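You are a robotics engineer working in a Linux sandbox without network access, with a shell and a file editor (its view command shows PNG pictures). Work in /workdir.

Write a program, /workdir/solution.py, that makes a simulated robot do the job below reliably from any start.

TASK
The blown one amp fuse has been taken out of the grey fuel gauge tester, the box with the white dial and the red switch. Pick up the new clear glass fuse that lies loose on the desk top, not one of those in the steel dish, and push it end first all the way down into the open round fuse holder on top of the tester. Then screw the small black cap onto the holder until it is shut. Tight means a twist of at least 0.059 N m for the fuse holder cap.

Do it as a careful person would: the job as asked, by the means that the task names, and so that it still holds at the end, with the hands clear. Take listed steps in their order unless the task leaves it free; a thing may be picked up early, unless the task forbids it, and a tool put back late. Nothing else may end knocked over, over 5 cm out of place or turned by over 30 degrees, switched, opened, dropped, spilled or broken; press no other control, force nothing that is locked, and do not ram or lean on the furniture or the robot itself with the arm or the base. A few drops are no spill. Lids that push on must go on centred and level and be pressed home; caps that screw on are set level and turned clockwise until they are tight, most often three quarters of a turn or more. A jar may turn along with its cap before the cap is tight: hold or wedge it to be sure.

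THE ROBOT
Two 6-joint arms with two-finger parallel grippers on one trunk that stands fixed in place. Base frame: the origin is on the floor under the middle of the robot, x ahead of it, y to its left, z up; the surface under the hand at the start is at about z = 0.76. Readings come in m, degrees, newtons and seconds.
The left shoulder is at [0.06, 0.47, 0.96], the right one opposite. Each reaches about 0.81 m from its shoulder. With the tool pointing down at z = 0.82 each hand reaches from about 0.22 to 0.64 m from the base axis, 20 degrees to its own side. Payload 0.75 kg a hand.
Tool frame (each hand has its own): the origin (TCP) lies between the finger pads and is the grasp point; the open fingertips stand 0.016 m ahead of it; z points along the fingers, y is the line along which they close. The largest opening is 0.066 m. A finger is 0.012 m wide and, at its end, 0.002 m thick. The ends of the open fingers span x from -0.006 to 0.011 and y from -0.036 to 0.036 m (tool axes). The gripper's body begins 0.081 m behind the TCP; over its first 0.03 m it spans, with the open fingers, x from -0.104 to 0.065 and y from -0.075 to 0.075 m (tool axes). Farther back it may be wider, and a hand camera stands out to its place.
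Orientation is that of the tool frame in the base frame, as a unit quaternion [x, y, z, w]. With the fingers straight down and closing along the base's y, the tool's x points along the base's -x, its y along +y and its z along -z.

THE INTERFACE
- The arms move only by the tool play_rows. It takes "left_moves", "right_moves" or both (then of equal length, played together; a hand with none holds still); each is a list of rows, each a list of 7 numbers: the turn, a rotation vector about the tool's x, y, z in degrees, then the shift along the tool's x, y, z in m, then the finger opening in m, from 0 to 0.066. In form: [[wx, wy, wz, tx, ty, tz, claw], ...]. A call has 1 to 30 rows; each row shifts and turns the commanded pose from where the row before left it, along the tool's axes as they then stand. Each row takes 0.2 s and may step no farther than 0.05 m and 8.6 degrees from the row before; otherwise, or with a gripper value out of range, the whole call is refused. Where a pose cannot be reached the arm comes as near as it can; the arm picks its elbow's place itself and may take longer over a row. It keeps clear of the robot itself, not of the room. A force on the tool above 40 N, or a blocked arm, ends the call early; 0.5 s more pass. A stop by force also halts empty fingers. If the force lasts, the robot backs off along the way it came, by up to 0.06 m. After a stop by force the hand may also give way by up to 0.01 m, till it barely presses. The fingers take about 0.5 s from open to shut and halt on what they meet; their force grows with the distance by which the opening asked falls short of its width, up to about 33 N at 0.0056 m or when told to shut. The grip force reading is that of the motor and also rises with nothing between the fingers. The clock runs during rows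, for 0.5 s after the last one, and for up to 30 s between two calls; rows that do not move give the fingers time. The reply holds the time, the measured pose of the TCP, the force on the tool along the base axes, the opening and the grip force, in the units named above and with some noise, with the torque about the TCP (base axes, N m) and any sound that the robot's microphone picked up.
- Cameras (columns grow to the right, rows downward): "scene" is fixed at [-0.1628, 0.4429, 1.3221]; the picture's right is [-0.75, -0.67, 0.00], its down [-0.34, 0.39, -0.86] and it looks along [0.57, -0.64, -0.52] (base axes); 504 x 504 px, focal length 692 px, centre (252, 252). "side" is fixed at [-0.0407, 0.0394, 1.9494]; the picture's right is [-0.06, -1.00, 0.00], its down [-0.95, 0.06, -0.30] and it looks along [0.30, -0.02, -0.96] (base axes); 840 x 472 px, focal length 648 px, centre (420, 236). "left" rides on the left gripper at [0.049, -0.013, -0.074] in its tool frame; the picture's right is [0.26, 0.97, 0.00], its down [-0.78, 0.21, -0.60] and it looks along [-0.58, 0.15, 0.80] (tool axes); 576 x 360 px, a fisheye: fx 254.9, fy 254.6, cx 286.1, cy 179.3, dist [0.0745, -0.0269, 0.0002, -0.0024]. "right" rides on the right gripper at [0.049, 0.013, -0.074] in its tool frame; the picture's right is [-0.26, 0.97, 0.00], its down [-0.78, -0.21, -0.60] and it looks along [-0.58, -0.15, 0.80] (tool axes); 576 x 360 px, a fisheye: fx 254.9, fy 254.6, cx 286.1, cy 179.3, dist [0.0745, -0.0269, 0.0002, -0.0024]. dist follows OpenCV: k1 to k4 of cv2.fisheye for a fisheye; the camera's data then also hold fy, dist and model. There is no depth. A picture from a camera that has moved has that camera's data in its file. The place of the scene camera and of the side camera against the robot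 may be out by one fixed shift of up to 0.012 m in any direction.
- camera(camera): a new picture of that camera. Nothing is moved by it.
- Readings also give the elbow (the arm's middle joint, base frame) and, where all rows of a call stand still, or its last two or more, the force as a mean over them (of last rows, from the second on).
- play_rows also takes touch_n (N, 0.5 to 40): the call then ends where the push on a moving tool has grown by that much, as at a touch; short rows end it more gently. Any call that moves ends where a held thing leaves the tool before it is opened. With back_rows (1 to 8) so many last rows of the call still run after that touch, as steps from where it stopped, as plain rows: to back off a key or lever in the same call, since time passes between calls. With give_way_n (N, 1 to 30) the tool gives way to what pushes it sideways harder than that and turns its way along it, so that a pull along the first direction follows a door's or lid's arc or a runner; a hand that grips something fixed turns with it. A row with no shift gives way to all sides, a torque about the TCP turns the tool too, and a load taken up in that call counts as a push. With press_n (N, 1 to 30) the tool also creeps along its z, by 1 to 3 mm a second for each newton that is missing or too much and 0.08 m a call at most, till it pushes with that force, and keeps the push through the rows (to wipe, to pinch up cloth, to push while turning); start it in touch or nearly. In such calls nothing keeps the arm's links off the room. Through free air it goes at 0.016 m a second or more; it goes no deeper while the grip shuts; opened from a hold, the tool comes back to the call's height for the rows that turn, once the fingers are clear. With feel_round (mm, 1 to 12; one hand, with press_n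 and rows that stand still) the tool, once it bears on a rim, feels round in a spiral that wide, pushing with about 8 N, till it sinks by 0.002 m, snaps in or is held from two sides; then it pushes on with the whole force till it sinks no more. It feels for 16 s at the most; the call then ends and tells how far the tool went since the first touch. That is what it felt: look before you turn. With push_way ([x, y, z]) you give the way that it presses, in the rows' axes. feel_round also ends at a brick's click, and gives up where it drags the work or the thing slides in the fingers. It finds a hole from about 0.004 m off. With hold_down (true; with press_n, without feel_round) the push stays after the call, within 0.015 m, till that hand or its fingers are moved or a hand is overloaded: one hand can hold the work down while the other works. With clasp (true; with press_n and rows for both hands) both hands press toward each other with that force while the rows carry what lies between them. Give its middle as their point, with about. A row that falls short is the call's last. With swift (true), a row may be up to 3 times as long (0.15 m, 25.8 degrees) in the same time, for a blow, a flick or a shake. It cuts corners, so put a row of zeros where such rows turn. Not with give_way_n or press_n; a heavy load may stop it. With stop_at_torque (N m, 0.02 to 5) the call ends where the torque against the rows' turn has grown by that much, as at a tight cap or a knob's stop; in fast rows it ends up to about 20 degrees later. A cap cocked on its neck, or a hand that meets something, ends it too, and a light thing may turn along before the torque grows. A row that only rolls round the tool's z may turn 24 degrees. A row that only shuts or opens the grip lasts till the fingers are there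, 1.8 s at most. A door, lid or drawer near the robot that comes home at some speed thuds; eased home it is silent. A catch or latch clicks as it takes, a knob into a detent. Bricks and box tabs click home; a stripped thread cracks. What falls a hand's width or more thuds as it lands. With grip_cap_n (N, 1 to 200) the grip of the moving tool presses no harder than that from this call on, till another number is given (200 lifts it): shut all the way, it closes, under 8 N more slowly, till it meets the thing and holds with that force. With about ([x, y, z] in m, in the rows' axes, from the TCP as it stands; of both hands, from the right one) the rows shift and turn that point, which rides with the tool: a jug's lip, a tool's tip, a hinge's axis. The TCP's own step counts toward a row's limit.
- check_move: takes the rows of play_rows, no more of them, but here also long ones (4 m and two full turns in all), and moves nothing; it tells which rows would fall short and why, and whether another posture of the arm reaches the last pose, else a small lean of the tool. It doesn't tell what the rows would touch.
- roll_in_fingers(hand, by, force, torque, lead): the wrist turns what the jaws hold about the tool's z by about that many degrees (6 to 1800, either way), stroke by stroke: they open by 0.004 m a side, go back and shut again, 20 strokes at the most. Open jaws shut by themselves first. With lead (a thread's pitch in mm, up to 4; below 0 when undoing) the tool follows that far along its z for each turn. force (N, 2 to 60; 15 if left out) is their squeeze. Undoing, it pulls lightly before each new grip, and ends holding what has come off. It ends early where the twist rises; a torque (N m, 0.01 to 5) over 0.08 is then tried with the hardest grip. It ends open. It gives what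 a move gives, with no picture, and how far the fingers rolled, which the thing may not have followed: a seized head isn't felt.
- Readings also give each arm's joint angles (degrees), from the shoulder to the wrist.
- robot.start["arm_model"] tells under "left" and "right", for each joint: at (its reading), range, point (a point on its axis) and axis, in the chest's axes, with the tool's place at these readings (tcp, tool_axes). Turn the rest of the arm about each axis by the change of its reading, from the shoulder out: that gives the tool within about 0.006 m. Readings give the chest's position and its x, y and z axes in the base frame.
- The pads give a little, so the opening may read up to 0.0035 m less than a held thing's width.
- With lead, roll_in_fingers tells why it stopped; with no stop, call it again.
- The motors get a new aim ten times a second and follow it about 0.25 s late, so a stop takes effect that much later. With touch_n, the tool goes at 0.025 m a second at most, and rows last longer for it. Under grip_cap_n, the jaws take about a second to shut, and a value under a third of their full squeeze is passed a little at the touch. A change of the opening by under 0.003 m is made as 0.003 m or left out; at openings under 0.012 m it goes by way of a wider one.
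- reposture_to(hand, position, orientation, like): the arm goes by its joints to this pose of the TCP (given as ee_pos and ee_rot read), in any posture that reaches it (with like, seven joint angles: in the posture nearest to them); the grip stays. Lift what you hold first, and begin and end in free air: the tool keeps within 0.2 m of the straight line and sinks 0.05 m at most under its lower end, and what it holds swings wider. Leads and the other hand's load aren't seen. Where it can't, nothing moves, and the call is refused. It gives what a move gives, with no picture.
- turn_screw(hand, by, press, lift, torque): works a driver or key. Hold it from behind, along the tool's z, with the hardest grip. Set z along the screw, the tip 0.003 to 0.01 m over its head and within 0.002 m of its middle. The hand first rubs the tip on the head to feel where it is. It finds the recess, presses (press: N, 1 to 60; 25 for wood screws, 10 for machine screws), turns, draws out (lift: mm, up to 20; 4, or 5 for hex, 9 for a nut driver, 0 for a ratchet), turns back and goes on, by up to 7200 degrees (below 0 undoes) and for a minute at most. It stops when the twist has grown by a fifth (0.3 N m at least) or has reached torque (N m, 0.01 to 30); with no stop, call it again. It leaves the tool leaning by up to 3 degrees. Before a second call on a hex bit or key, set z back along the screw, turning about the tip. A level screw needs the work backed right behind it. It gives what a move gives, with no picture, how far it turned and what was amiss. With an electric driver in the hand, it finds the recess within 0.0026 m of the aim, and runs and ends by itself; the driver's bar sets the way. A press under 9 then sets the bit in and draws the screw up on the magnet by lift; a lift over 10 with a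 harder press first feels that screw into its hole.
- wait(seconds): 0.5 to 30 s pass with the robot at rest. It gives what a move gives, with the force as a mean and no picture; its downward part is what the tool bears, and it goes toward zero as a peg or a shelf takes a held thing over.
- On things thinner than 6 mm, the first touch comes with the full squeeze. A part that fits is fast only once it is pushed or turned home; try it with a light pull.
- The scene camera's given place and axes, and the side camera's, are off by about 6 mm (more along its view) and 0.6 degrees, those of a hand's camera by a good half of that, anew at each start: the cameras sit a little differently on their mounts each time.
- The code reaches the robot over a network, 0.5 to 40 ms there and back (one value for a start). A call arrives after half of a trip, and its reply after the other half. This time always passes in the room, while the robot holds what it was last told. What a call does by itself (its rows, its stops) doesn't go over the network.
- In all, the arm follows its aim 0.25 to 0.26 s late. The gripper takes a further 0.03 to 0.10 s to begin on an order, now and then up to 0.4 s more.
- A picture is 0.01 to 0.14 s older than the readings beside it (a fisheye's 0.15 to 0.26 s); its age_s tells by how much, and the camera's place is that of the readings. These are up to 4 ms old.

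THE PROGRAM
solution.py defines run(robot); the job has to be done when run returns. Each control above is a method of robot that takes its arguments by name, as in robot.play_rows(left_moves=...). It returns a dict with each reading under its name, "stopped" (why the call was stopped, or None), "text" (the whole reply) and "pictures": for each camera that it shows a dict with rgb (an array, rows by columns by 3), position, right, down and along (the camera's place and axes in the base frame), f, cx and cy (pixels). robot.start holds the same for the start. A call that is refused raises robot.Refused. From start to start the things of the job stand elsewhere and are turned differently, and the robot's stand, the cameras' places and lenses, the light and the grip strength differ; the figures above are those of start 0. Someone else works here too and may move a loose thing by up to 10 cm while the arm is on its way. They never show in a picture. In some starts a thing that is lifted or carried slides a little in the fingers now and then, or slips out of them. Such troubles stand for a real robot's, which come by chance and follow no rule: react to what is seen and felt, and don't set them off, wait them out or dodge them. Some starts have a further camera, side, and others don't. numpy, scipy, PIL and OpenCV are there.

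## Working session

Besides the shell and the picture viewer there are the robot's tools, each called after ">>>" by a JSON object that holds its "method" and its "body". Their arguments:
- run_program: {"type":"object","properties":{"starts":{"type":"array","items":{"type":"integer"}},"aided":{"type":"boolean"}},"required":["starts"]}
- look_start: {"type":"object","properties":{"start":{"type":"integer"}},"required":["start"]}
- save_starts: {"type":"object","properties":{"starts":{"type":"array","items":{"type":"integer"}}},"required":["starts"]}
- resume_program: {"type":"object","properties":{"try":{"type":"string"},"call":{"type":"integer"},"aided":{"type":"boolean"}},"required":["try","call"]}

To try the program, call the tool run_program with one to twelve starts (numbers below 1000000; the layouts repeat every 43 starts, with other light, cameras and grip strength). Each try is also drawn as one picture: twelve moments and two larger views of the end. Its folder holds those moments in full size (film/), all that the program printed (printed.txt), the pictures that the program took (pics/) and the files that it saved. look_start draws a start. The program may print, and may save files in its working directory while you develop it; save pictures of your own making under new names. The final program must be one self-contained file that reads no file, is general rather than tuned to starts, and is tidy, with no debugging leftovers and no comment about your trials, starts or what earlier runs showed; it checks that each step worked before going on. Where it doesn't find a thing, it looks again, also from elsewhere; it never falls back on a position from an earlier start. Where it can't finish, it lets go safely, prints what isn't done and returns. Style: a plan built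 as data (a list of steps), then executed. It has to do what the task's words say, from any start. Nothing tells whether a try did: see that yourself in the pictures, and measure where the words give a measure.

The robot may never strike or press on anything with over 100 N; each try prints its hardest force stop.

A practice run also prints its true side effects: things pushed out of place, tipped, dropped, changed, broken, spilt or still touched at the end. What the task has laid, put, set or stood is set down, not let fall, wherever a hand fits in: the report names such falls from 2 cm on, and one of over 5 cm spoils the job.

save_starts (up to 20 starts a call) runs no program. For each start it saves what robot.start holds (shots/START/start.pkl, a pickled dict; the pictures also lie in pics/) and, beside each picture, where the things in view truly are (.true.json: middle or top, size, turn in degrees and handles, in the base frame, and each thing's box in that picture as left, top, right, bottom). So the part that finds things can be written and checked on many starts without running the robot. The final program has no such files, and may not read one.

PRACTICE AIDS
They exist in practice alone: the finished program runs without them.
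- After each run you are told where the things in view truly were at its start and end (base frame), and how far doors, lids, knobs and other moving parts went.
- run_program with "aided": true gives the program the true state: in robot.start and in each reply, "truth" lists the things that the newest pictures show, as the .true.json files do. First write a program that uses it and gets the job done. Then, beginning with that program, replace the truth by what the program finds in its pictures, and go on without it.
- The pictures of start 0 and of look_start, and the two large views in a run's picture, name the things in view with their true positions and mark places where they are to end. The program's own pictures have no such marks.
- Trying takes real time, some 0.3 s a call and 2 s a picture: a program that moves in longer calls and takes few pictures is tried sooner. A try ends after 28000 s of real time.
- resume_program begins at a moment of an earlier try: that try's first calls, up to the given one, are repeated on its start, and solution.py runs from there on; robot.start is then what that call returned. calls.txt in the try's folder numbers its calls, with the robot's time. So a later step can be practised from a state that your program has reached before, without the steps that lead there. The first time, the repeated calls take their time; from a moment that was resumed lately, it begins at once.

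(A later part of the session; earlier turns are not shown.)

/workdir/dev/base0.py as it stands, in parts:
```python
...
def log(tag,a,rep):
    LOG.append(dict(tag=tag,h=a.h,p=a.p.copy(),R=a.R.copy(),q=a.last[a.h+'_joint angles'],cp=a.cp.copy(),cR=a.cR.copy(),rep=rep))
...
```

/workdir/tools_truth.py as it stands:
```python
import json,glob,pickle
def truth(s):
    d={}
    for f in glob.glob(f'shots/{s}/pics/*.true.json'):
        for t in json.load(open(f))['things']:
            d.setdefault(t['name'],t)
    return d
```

```bash
cd /workdir; head -3 runs/005_start0/printed.txt >/dev/null; grep -E "cmd|STOP|^[0-9]" runs/005_start0/printed.txt; ls runs/005_start0/pics | head -70; python3 -c "
import pickle
L=pickle.load(open('runs/005_start0/log.pkl','rb'))
for e in L:
    if e['tag'].startswith('pic'):
        print(e['tag'],list(e['rep'].keys()), [ (t['centre'],t['yaw']) for t in e['rep']['truth'] if t['name']=='fuel gauge tester'])
"
```

```text
right cmd [ 0.3341 -0.1164  1.0519] err mm [ 0.2 -0.1  0. ] rot [ 0.     -0.1146  0.0006] F [3.4, 5.0, 3.8] t 0.8
0.8534729480743408
right cmd [ 0.3341 -0.1164  1.0519] err mm [ 0.2 -0.1 -0.1] rot [ 0.     -0.1146  0.0006] F [3.5, 2.9, 3.2] t 1.5
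right cmd [ 0.3341 -0.1164  1.0519] err mm [ 0.2 -0.1 -0.1] rot [ 0.     -0.1146  0.0006] F [3.3, 3.7, 3.2] t 2.3
left cmd [0.3 0.4 1.1] err mm [ 3.1 -1.  -1.5] rot [-0.8021  0.0008  0.0032] F [11.5, -3.9, 6.9] t 4.8
right cmd [0.305 0.04  0.91 ] err mm [ 1.1 -2.4  3.3] rot [-0.1146 -0.2292  0.    ] F [-12.8, -28.6, -6.0] t 7.0
1.222156047821045
right cmd [0.3223 0.05   0.87  ] err mm [-0.2205 -0.5     2.9   ] rot [-0.081  -0.1403 -0.3438] F [-16.2, -31.2, -4.6] t 8.6
0.8346455097198486
right cmd [0.315  0.0573 0.85  ] err mm [ 2.     -0.1205  4.9   ] rot [ 0.13   -0.4544 -0.5102] F [-3.1, -6.1, 3.8] t 10.2
0.8514556884765625
right cmd [0.305 0.04  0.86 ] err mm [  1.6  -2.7 -16.9] rot [-1.9448  0.4862 -0.4862] F [15.1, 29.6, -2.9] t 11.8
0.8205993175506592
right cmd [0.305 0.04  0.89 ] err mm [  1.6  -1.5 -14. ] rot [-1.7289  0.4827  0.3518] F [9.8, 21.3, -2.7] t 13.9
0.951866865158081
right cmd [0.305 0.04  0.87 ] err mm [  3.1  -2.3 -13.2] rot [-1.5625  0.6011 -0.5694] F [6.4, 16.5, -6.2] t 15.2
0.7623581886291504
right cmd [0.305 0.04  0.88 ] err mm [-0.6 -1.7  2.2] rot [-0.0206 -0.4432 -0.03  ] F [-12.4, -18.4, -1.5] t 17.5
0.7980999946594238
right cmd [0.305 0.04  0.86 ] err mm [ 1.3 -0.9  2.1] rot [ 0.2839 -0.2253 -0.495 ] F [-12.7, -28.3, -3.0] t 19.7
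0.8805150985717773
right cmd [0.305 0.04  0.87 ] err mm [ 0.9 -1.8  2. ] rot [-0.0398 -0.5072  0.2257] F [-7.4, -24.3, -1.6] t 25.1
0.874169111251831
right cmd [0.305 0.04  0.86 ] err mm [-0.2 -0.1  2. ] rot [-0.059  -0.832   0.3764] F [-13.1, -27.3, -2.0] t 27.3
0.7830455303192139
right cmd [0.288 0.033 0.86 ] err mm [  0.3  -2.7 -16.1] rot [-1.6042  0.     -0.4583] F [11.9, 28.0, -1.6] t 29.3
right cmd [0.288 0.033 0.855] err mm [  0.1  -1.3 -10.5] rot [-1.1282  0.0288 -0.3332] F [1.6, 4.4, -3.8] t 31.5
right cmd [0.288 0.033 0.855] err mm [  0.8  -2.  -10.1] rot [-1.0535  0.081  -0.6483] F [2.4, 2.5, -2.9] t 33.7
right cmd [0.288 0.033 0.855] err mm [  1.2  -1.9 -13.3] rot [-1.5519  0.3662 -0.0003] F [7.5, 18.1, -3.6] t 36.1
right cmd [ 0.37 -0.06  0.9 ] err mm [-1.6 -0.3  3. ] rot [ 0.3438 -0.4584  0.5729] F [-14.6, -18.4, -2.8] t 38.7
right cmd [ 0.37 -0.06  0.83] err mm [0.8 2.9 8.9] rot [ 0.5729 -0.5729  0.2292] F [4.3, 4.5, 5.7] t 39.9
right cmd [ 0.37 -0.06  0.8 ] err mm [1.  3.1 8.9] rot [ 0.5729 -0.4584  0.2292] F [2.7, 5.1, 5.3] t 40.7
right cmd [ 0.3707 -0.06    0.8   ] err mm [0.  2.2 5.7] rot [ 0.3438 -0.3438  0.2292] F [-4.7, -6.1, 3.1] t 41.5
right cmd [ 0.3714 -0.06    0.8   ] err mm [-0.7  2.1  5.5] rot [ 0.3438 -0.3438  0.2292] F [-4.8, -5.7, 3.6] t 42.2
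right cmd [ 0.3721 -0.06    0.8   ] err mm [-0.6  1.2  4.6] rot [ 0.3438 -0.3438  0.    ] F [-12.0, -15.0, 2.1] t 43.0
right cmd [ 0.3728 -0.06    0.8   ] err mm [-1.2  1.2  4.7] rot [ 0.3438 -0.3438  0.    ] F [-10.9, -13.7, 2.4] t 43.7
right cmd [ 0.3735 -0.06    0.8   ] err mm [-1.4  0.8  3.9] rot [ 0.2292 -0.3438  0.    ] F [-10.5, -12.6, 2.2] t 44.5
right cmd [ 0.3742 -0.06    0.8   ] err mm [-1.5  0.7  3.4] rot [ 0.2292 -0.3438 -0.1146] F [-14.5, -18.2, 1.4] t 45.2
right cmd [ 0.3749 -0.06    0.8   ] err mm [-1.5  0.4  3.8] rot [ 0.2292 -0.3438 -0.1146] F [-13.3, -17.5, 1.5] t 46.0
right cmd [ 0.3756 -0.06    0.8   ] err mm [-1.8  0.1  3.5] rot [ 0.1146 -0.2292 -0.2292] F [-13.6, -16.8, 1.2] t 46.7
right cmd [ 0.3756 -0.0593  0.8   ] err mm [-0.7  0.5  4.3] rot [ 0.2292 -0.2292 -0.2292] F [-14.6, -17.0, 1.1] t 47.5
right cmd [ 0.3756 -0.0586  0.8   ] err mm [-0.2  0.3  4. ] rot [ 0.2292 -0.2292 -0.2292] F [-13.3, -17.5, 1.0] t 48.2
right cmd [ 0.3756 -0.0579  0.8   ] err mm [-0.2 -0.2  3.8] rot [ 0.2292 -0.2292 -0.2292] F [-12.5, -15.6, 1.1] t 49.0
right cmd [ 0.3756 -0.0572  0.8   ] err mm [-0.1 -0.8  3.7] rot [ 0.2292 -0.2292 -0.2292] F [-12.5, -17.6, 1.0] t 49.7
right cmd [ 0.3756 -0.0565  0.8   ] err mm [ 0.7 -0.4  3.4] rot [ 0.2292 -0.2292 -0.2292] F [-13.5, -17.8, 0.7] t 50.4
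right cmd [ 0.3756 -0.0558  0.8   ] err mm [ 0.8 -1.   3.5] rot [ 0.2292 -0.2292 -0.1146] F [-12.4, -17.7, 1.4] t 51.2
right cmd [ 0.3756 -0.0551  0.8   ] err mm [ 0.8 -1.6  3.7] rot [ 0.2292 -0.2292 -0.1146] F [-12.4, -19.2, 1.5] t 51.9
right cmd [ 0.3756 -0.0544  0.8   ] err mm [ 1.  -1.   2.9] rot [ 0.2292 -0.2292 -0.1146] F [-13.9, -18.2, 0.9] t 52.7
right cmd [ 0.3756 -0.0544  0.8007] err mm [ 1.  -0.9  2.3] rot [ 0.2292 -0.2292 -0.1146] F [-12.5, -17.7, 0.8] t 53.4
right cmd [ 0.3756 -0.0544  0.8014] err mm [ 0.8 -1.1  1.7] rot [ 0.1146 -0.2292  0.    ] F [-13.3, -17.2, 1.3] t 54.2
right cmd [ 0.3756 -0.0544  0.8021] err mm [ 0.7 -1.2  1.2] rot [ 0.     -0.2292  0.    ] F [-10.3, -14.2, -0.6] t 54.9
right cmd [ 0.3756 -0.0544  0.8028] err mm [ 0.7 -1.   0.6] rot [ 0.1146 -0.2292  0.    ] F [-9.4, -13.6, 1.1] t 55.7
right cmd [ 0.3756 -0.0544  0.8035] err mm [ 0.1 -1.5  0.3] rot [ 0.     -0.1146  0.    ] F [-9.3, -12.6, -0.5] t 56.4
right cmd [ 0.3756 -0.0544  0.8042] err mm [ 0.1 -1.3 -0.3] rot [ 0.     -0.1146  0.    ] F [-8.1, -11.9, 0.0] t 57.2
right cmd [ 0.3756 -0.0544  0.8049] err mm [ 0.  -1.5 -0.9] rot [-0.1146 -0.1146  0.    ] F [-6.6, -9.6, 0.1] t 57.9
right cmd [ 0.3756 -0.0544  0.8056] err mm [-0.2 -1.6 -1.5] rot [-0.2292  0.      0.    ] F [-5.3, -7.2, -1.0] t 58.7
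right cmd [ 0.44 -0.08  0.83] err mm [-1.7  1.6  2.6] rot [ 0.1146 -0.3438 -0.1146] F [-17.6, -18.1, -0.2] t 59.8
right cmd [ 0.44 -0.08  0.82] err mm [ -0.1  -2.5 -12.7] rot [-1.0237  1.1735 -0.563 ] F [11.8, 16.3, -7.0] t 61.6
right cmd [ 0.4  -0.15  0.85] err mm [ -4.1  -2.  -13.5] rot [-0.9167  1.0313 -0.1146] F [-1.6, -0.5, -8.8] t 63.5
000_left.json
000_left.png
000_right.json
000_right.png
000_scene.json
000_scene.png
000_side.json
000_side.png
007_right.json
007_right.png
009_right.json
009_right.png
011_right.json
011_right.png
013_right.json
013_right.png
016_right.json
016_right.png
018_right.json
018_right.png
020_right.json
020_right.png
023_right.json
023_right.png
026_right.json
026_right.png
028_right.json
028_right.png
030_right.json
030_right.png
033_right.json
033_right.png
035_right.json
035_right.png
037_right.json
037_right.png
040_right.json
040_right.png
042_right.json
042_right.png
044_right.json
044_right.png
074_right.json
074_right.png
076_right.json
076_right.png
079_right.json
079_right.png
082_right.json
082_right.png
084_right.json
084_right.png
086_right.json
086_right.png
pic tester ['stopped', 'text', 'taken', 'truth', 'pictures'] [([0.327, 0.078, 0.795], -102.0)]
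pic tester ['stopped', 'text', 'taken', 'truth', 'pictures'] [([0.327, 0.078, 0.795], -102.0)]
pic tester ['stopped', 'text', 'taken', 'truth', 'pictures'] [([0.327, 0.078, 0.795], -102.0)]
pic tester ['stopped', 'text', 'taken', 'truth', 'pictures'] [([0.327, 0.078, 0.795], -102.0)]
pic tester ['stopped', 'text', 'taken', 'truth', 'pictures'] [([0.327, 0.078, 0.795], -102.0)]
pic tester ['stopped', 'text', 'taken', 'truth', 'pictures'] [([0.327, 0.078, 0.795], -102.0)]
pic tester ['stopped', 'text', 'taken', 'truth', 'pictures'] [([0.327, 0.078, 0.795], -102.0)]
pic tester ['stopped', 'text', 'taken', 'truth', 'pictures'] [([0.327, 0.078, 0.795], -102.0)]
pic tester ['stopped', 'text', 'taken', 'truth', 'pictures'] [([0.327, 0.078, 0.795], -102.0)]
pic tester ['stopped', 'text', 'taken', 'truth', 'pictures'] [([0.327, 0.078, 0.795], -102.0)]
pic holder ['stopped', 'text', 'taken', 'truth', 'pictures'] [([0.327, 0.078, 0.795], -102.0)]
pic holder ['stopped', 'text', 'taken', 'truth', 'pictures'] [([0.327, 0.078, 0.795], -102.0)]
pic holder ['stopped', 'text', 'taken', 'truth', 'pictures'] [([0.33, 0.094, 0.795], -100.0)]
pic holder ['stopped', 'text', 'taken', 'truth', 'pictures'] [([0.33, 0.094, 0.795], -100.0)]
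pic fuse ['stopped', 'text', 'taken', 'truth', 'pictures'] [([0.33, 0.094, 0.795], -100.0)]
pic fuse ['stopped', 'text', 'taken', 'truth', 'pictures'] [([0.33, 0.094, 0.795], -100.0)]
pic fuse ['stopped', 'text', 'taken', 'truth', 'pictures'] [([0.33, 0.094, 0.795], -100.0)]
pic cap ['stopped', 'text', 'taken', 'truth', 'pictures'] [([0.33, 0.094, 0.795], -100.0)]
pic cap ['stopped', 'text', 'taken', 'truth', 'pictures'] [([0.33, 0.094, 0.795], -100.0)]
pic fingers ['stopped', 'text', 'taken', 'truth', 'pictures'] [([0.33, 0.094, 0.795], -100.0)]
pic fingers ['stopped', 'text', 'taken', 'truth', 'pictures'] [([0.33, 0.094, 0.795], -100.0)]
pic fingers ['stopped', 'text', 'taken', 'truth', 'pictures'] [([0.33, 0.094, 0.795], -100.0)]
pic fingers ['stopped', 'text', 'taken', 'truth', 'pictures'] [([0.33, 0.094, 0.795], -100.0)]
```

View /workdir/runs/005_start0/film.png

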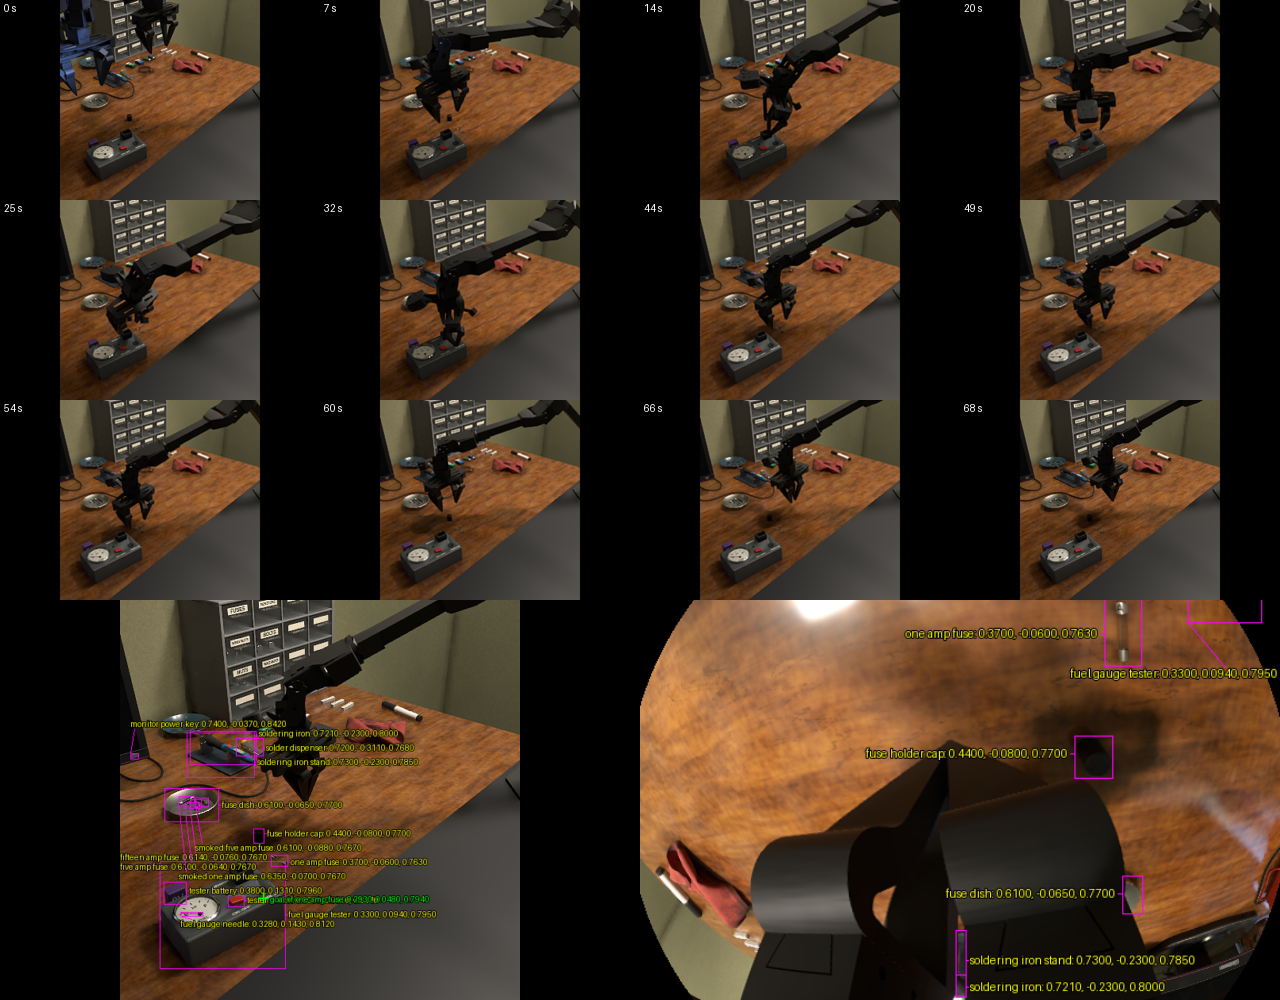

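```bash
cd /workdir; cat > dev/sheet.py <<'E'
import sys,glob,cv2,numpy as np,os
def sheet(files,out,cols=3,scale=1.0,gamma=1.0,crop=None):
    ims=[]
    for f in files:
        i=cv2.imread(f)
        if crop: i=i[crop[1]:crop[3],crop[0]:crop[2]]
        if gamma!=1: i=(255*(i/255.)**gamma).astype(np.uint8)
        i=cv2.resize(i,None,fx=scale,fy=scale,interpolation=cv2.INTER_CUBIC)
        cv2.putText(i,os.path.basename(f)[:-4],(5,20),0,0.6,(0,255,255),1); ims.append(i)
    h=max(i.shape[0] for i in ims); w=max(i.shape[1] for i in ims)
    ims=[cv2.copyMakeBorder(i,0,h-i.shape[0],0,w-i.shape[1],0) for i in ims]
    while len(ims)%cols: ims.append(np.zeros_like(ims[0]))
    cv2.imwrite(out,np.vstack([np.hstack(ims[r:r+cols]) for r in range(0,len(ims),cols)]))
if __name__=='__main__':
    import argparse
    a=argparse.ArgumentParser(); a.add_argument('f',nargs='+'); a.add_argument('-o',default='view/s.png'); a.add_argument('-c',type=int,default=3); a.add_argument('-s',type=float,default=1); a.add_argument('-g',type=float,default=1); a.add_argument('-k',type=int,nargs=4)
    a=a.parse_args(); sheet(a.f,a.o,a.c,a.s,a.g,a.k)
E
python3 dev/sheet.py $(ls runs/005_start0/pics/*right.png | sed -n 2,13p) -o view/a.png -g 0.7;  python3 dev/sheet.py $(ls runs/005_start0/pics/*right.png | sed -n 15,24p) -o view/b.png -g 0.7
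```

```text
(no output)
```

View /workdir/view/a.png

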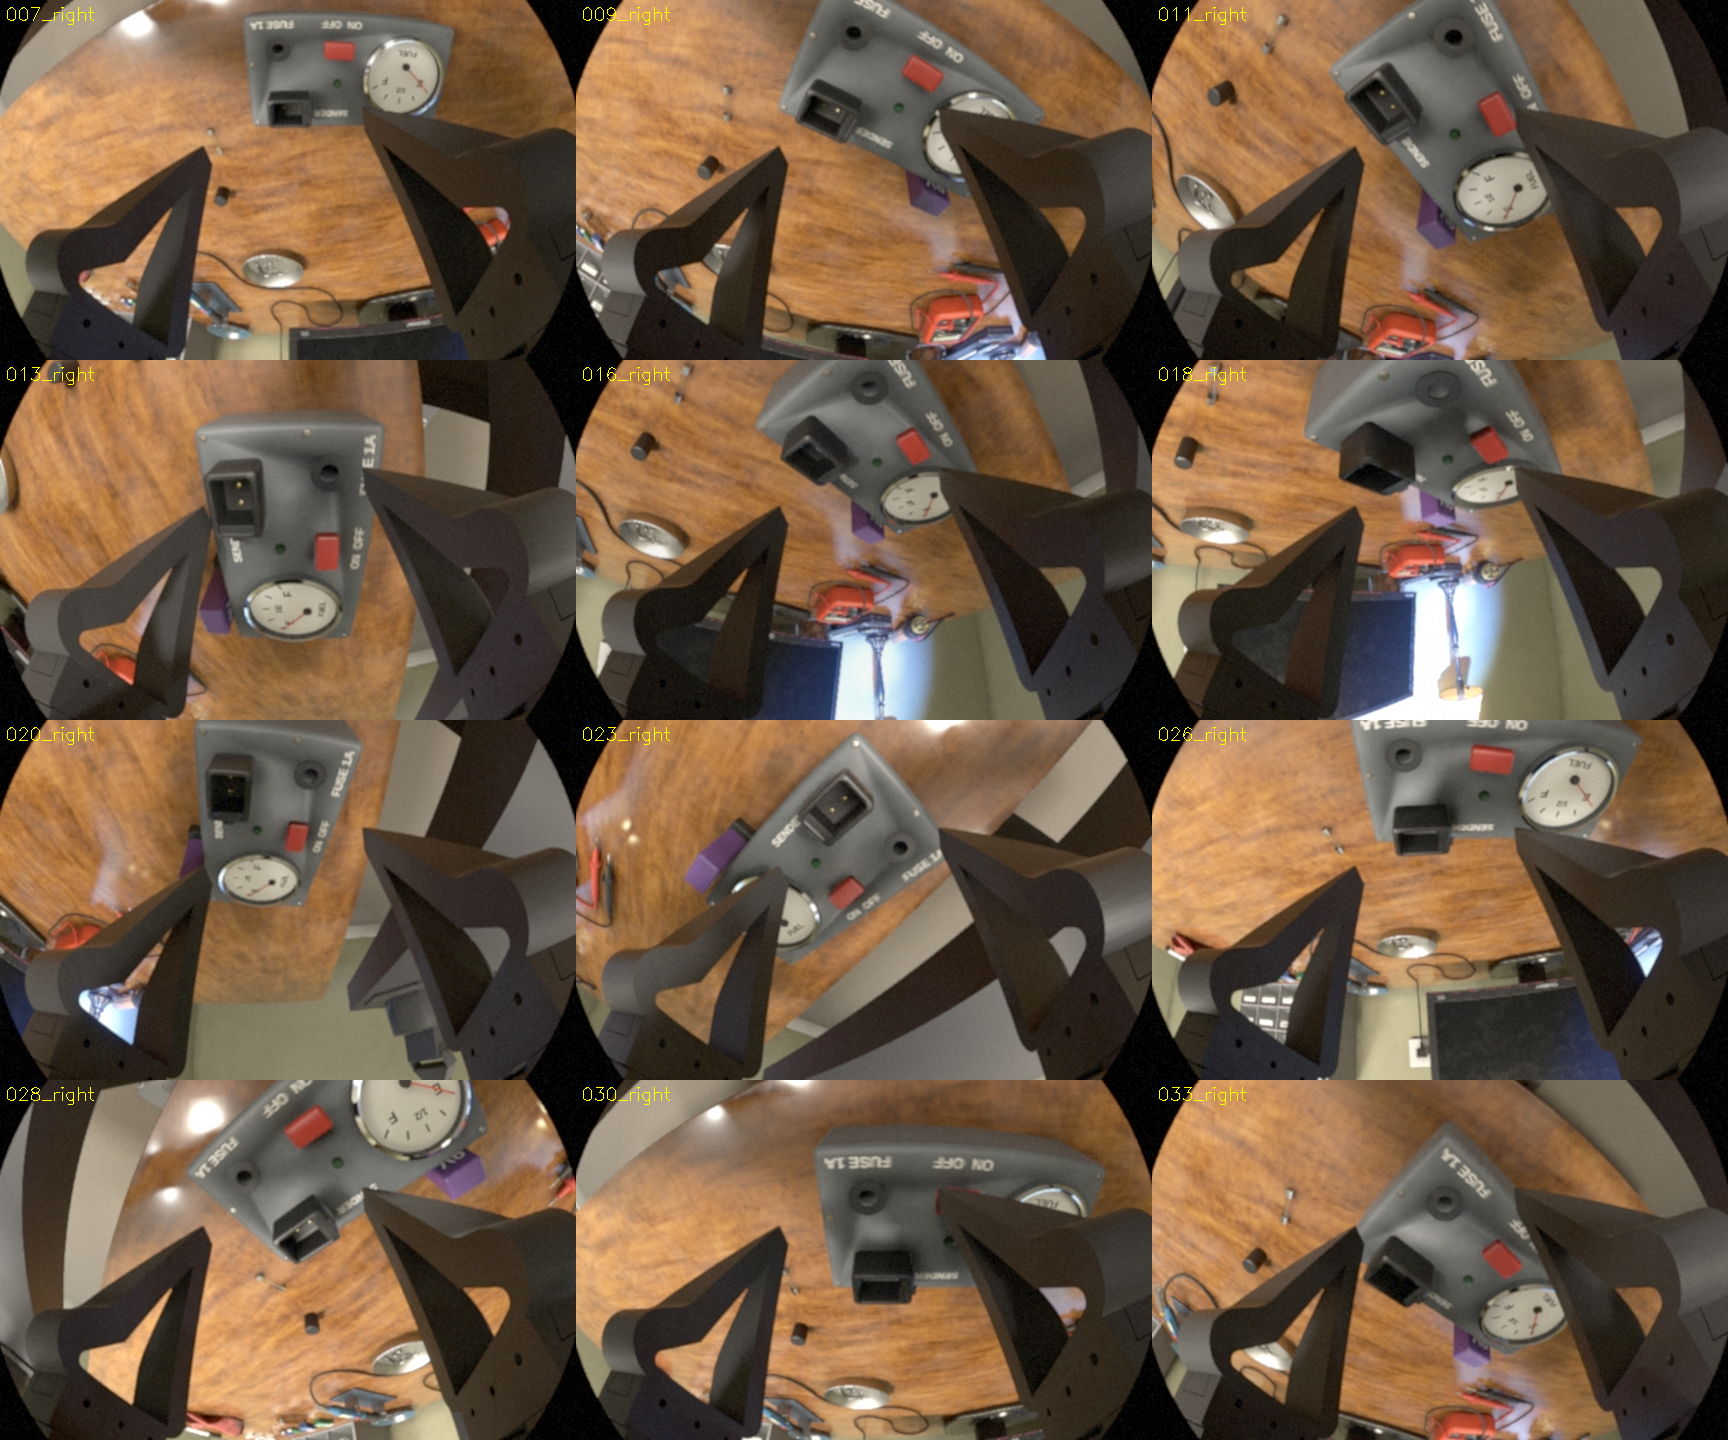

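View /workdir/view/b.png

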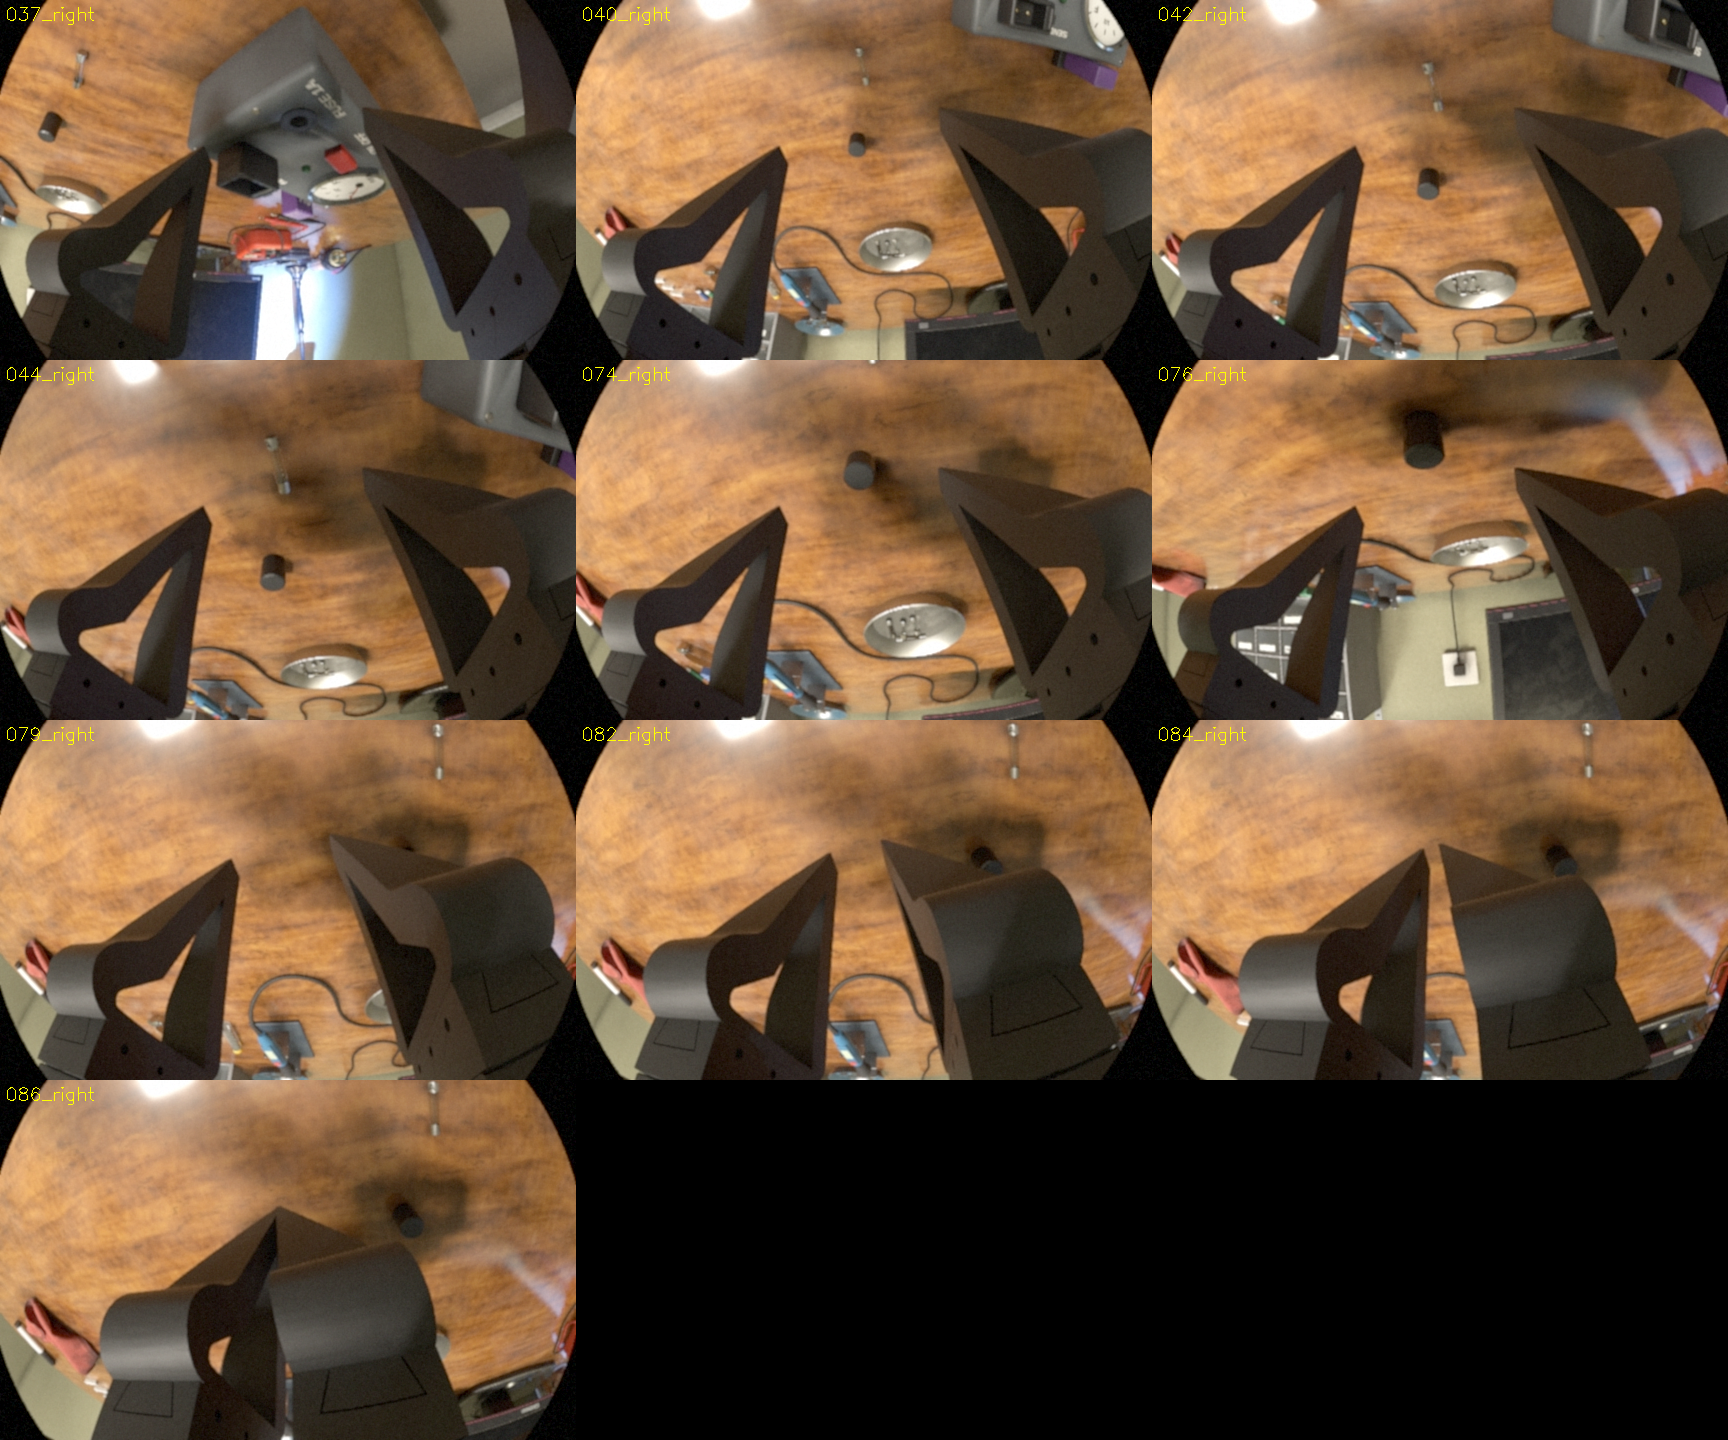

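```bash
cd /workdir; python3 -c "
import cv2,numpy as np
P='runs/005_start0/pics/'
c=[('011',301,38),('013',327,113),('016',293,30),('018',286,32),('030',290,115),('033',293,122),('037',297,120),('009',277,35),('044',278,105),('074',284,110),('076',272,80),('079',438,35)]
o=[]
for n,x,y in c:
    i=cv2.imread(P+n+'_right.png'); i=cv2.copyMakeBorder(i,40,40,40,40,0)[y:y+80,x:x+80]
    i=(255*(i/255.)**0.6).astype(np.uint8)
    o.append(cv2.resize(i,None,fx=5,fy=5,interpolation=cv2.INTER_CUBIC))
cv2.imwrite('view/z.png',np.vstack([np.hstack(o[r:r+4]) for r in range(0,12,4)]))
"
```

```text
(no output)
```

View /workdir/view/z.png

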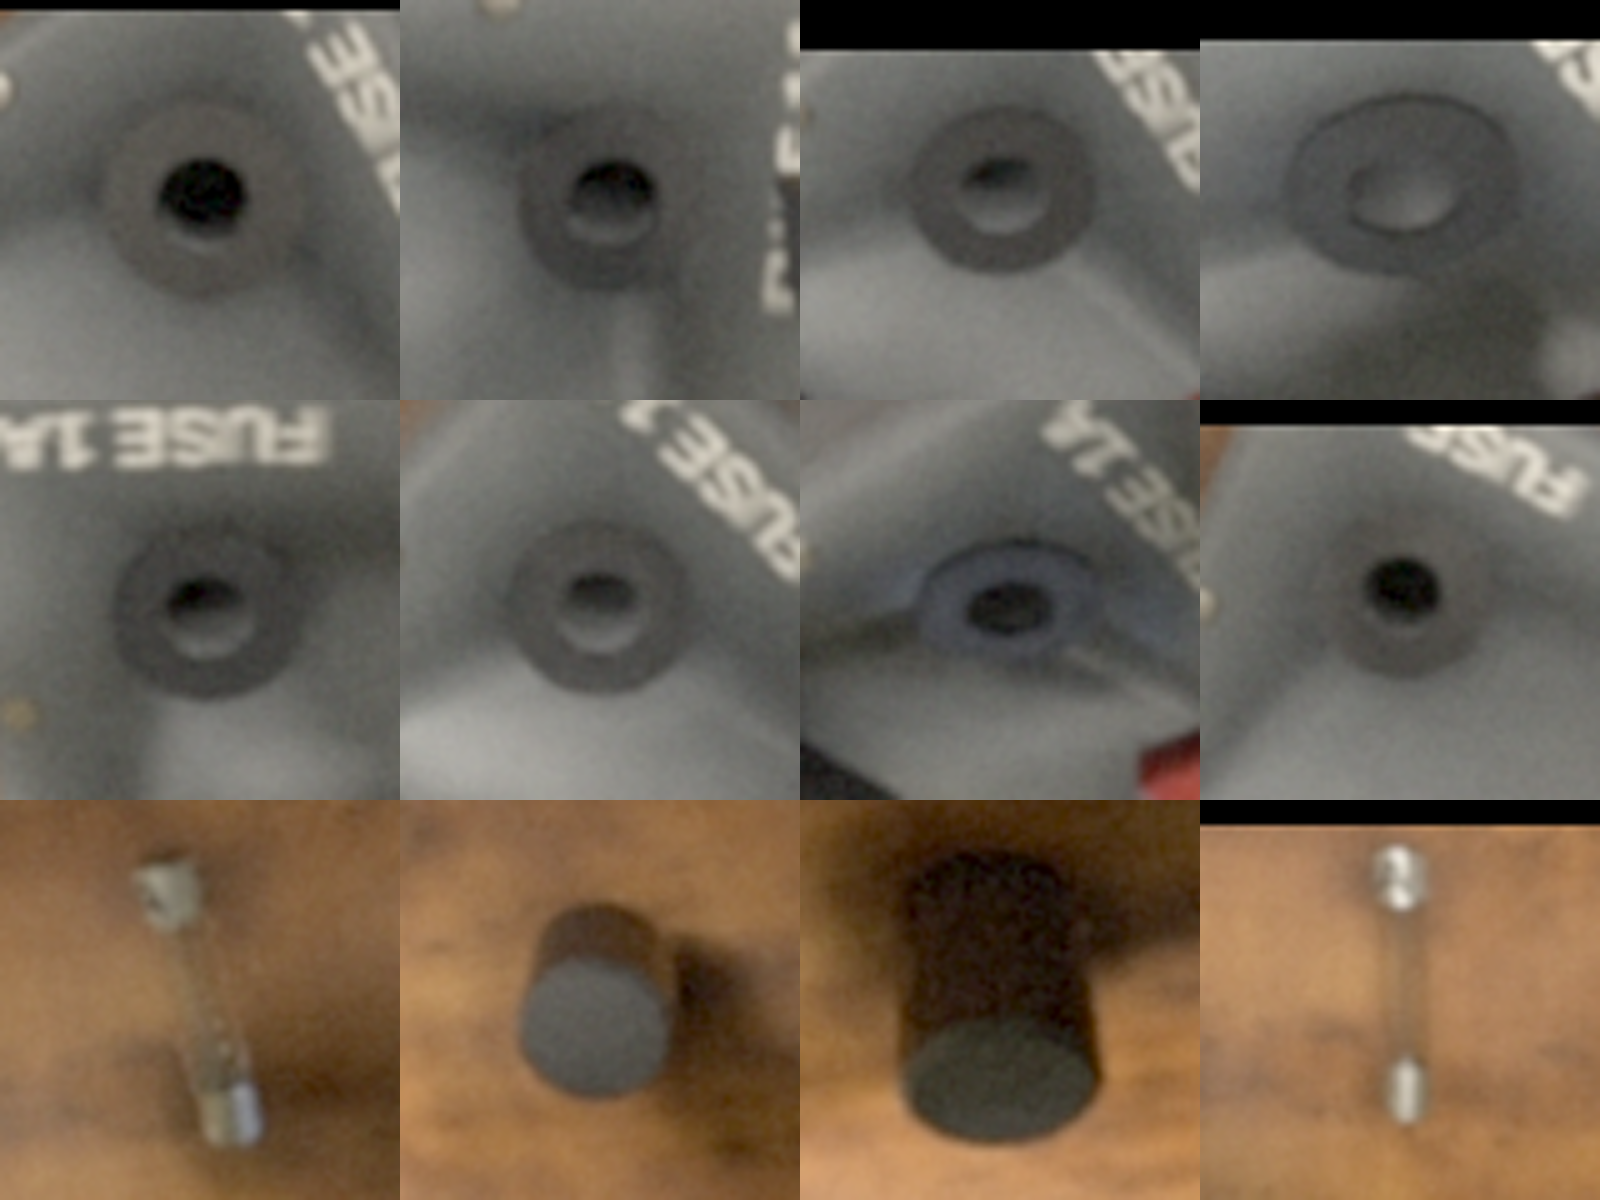

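```bash
cd /workdir; python3 -c "
from tools_truth import *
import numpy as np
np.set_printoptions(precision=5,suppress=True)
A={}
for s in range(30):
    d=truth(s); t=d['fuel gauge tester']; y=np.radians(t['yaw']); R=np.array([[np.cos(y),np.sin(y),0],[-np.sin(y),np.cos(y),0],[0,0,1]])
    c=np.array(d['tester fuse holder']['top']); c[2]=0
    for n,k in [('fuel gauge tester','centre'),('tester switch','pivot'),('tester switch','centre'),('fuel gauge needle','pivot'),('tester battery','centre')]:
        if n in d: A.setdefault(n+k,[]).append(R@(np.array(d[n][k])-c))
for k,v in A.items(): print(k,len(v),np.mean(v,0),np.std(v,0))
names={}
for s in range(30):
    for n,t in truth(s).items(): names.setdefault(n,[]).append((s,t.get('centre',t.get('top')),t.get('size')))
for n,v in names.items(): print(n,len(v),v[0])
"; python3 dev/sheet.py runs/005_start0/film/* -o view/f.png -c 4 -g 0.6; ls runs/005_start0/film
```

```text
fuel gauge testercentre 30 [-0.05195  0.02844  0.795  ] [0.00041 0.00051 0.     ]
tester switchpivot 30 [-0.04092  0.0001   0.812  ] [0.00031 0.00049 0.     ]
tester switchcentre 30 [-0.04065  0.00012  0.814  ] [0.0004  0.00048 0.     ]
fuel gauge needlepivot 29 [-0.08991  0.00899  0.81   ] [0.00036 0.00065 0.     ]
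tester batterycentre 30 [-0.09694  0.07106  0.796  ] [0.00051 0.0007  0.     ]
one amp fuse 30 (0, [0.37, -0.06, 0.763], [0.006, 0.006, 0.032])
tester fuse holder 30 (0, [0.288, 0.033, 0.794], [0.009, 0.009])
fuel gauge tester 30 (0, [0.327, 0.078, 0.795], [0.15, 0.106, 0.07])
fuel gauge needle 29 (0, [0.327, 0.127, 0.812], None)
tester switch 30 (0, [0.297, 0.073, 0.814], None)
tester battery 30 (0, [0.378, 0.113, 0.796], [0.026, 0.017, 0.046])
fuse holder cap 30 (0, [0.44, -0.08, 0.77], [0.017, 0.017, 0.02])
test probe 30 (0, [0.514, 0.262, 0.768], [0.017, 0.017, 0.121])
smoked five amp fuse 23 (0, [0.61, -0.088, 0.767], [0.006, 0.006, 0.032])
red lead plug 26 (0, [0.628, 0.27, 0.797], [0.022, 0.009, 0.032])
five amp fuse 24 (0, [0.61, -0.064, 0.767], [0.006, 0.006, 0.032])
fuse dish 22 (0, [0.61, -0.065, 0.77], [0.1, 0.098, 0.019])
fifteen amp fuse 20 (0, [0.614, -0.076, 0.767], [0.006, 0.006, 0.032])
black lead plug 27 (0, [0.61, 0.302, 0.797], [0.01, 0.022, 0.032])
smoked one amp fuse 13 (0, [0.635, -0.07, 0.767], [0.006, 0.006, 0.032])
multimeter dial 16 (1, [0.663, 0.305, 0.801], None)
multimeter 9 (1, [0.678, 0.31, 0.78], [0.088, 0.168, 0.04])
test lead 9 (1, [0.667, 0.319, 0.764], None)
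monitor screen 2 (1, [0.826, 0.172, 0.981], None)
keyboard tray 3 (3, [0.489, 0.07, 0.648], None)
soldering iron 2 (7, [0.771, -0.28, 0.8], [0.213, 0.022, 0.023])
monitor power key 1 (7, [0.79, -0.087, 0.842], None)
solder dispenser 1 (29, [0.72, -0.361, 0.768], [0.13, 0.016, 0.017])
00_0s.png
01_7s.png
02_14s.png
03_20s.png
04_25s.png
05_32s.png
06_44s.png
07_49s.png
08_54s.png
09_60s.png
10_66s.png
11_68s.png
```

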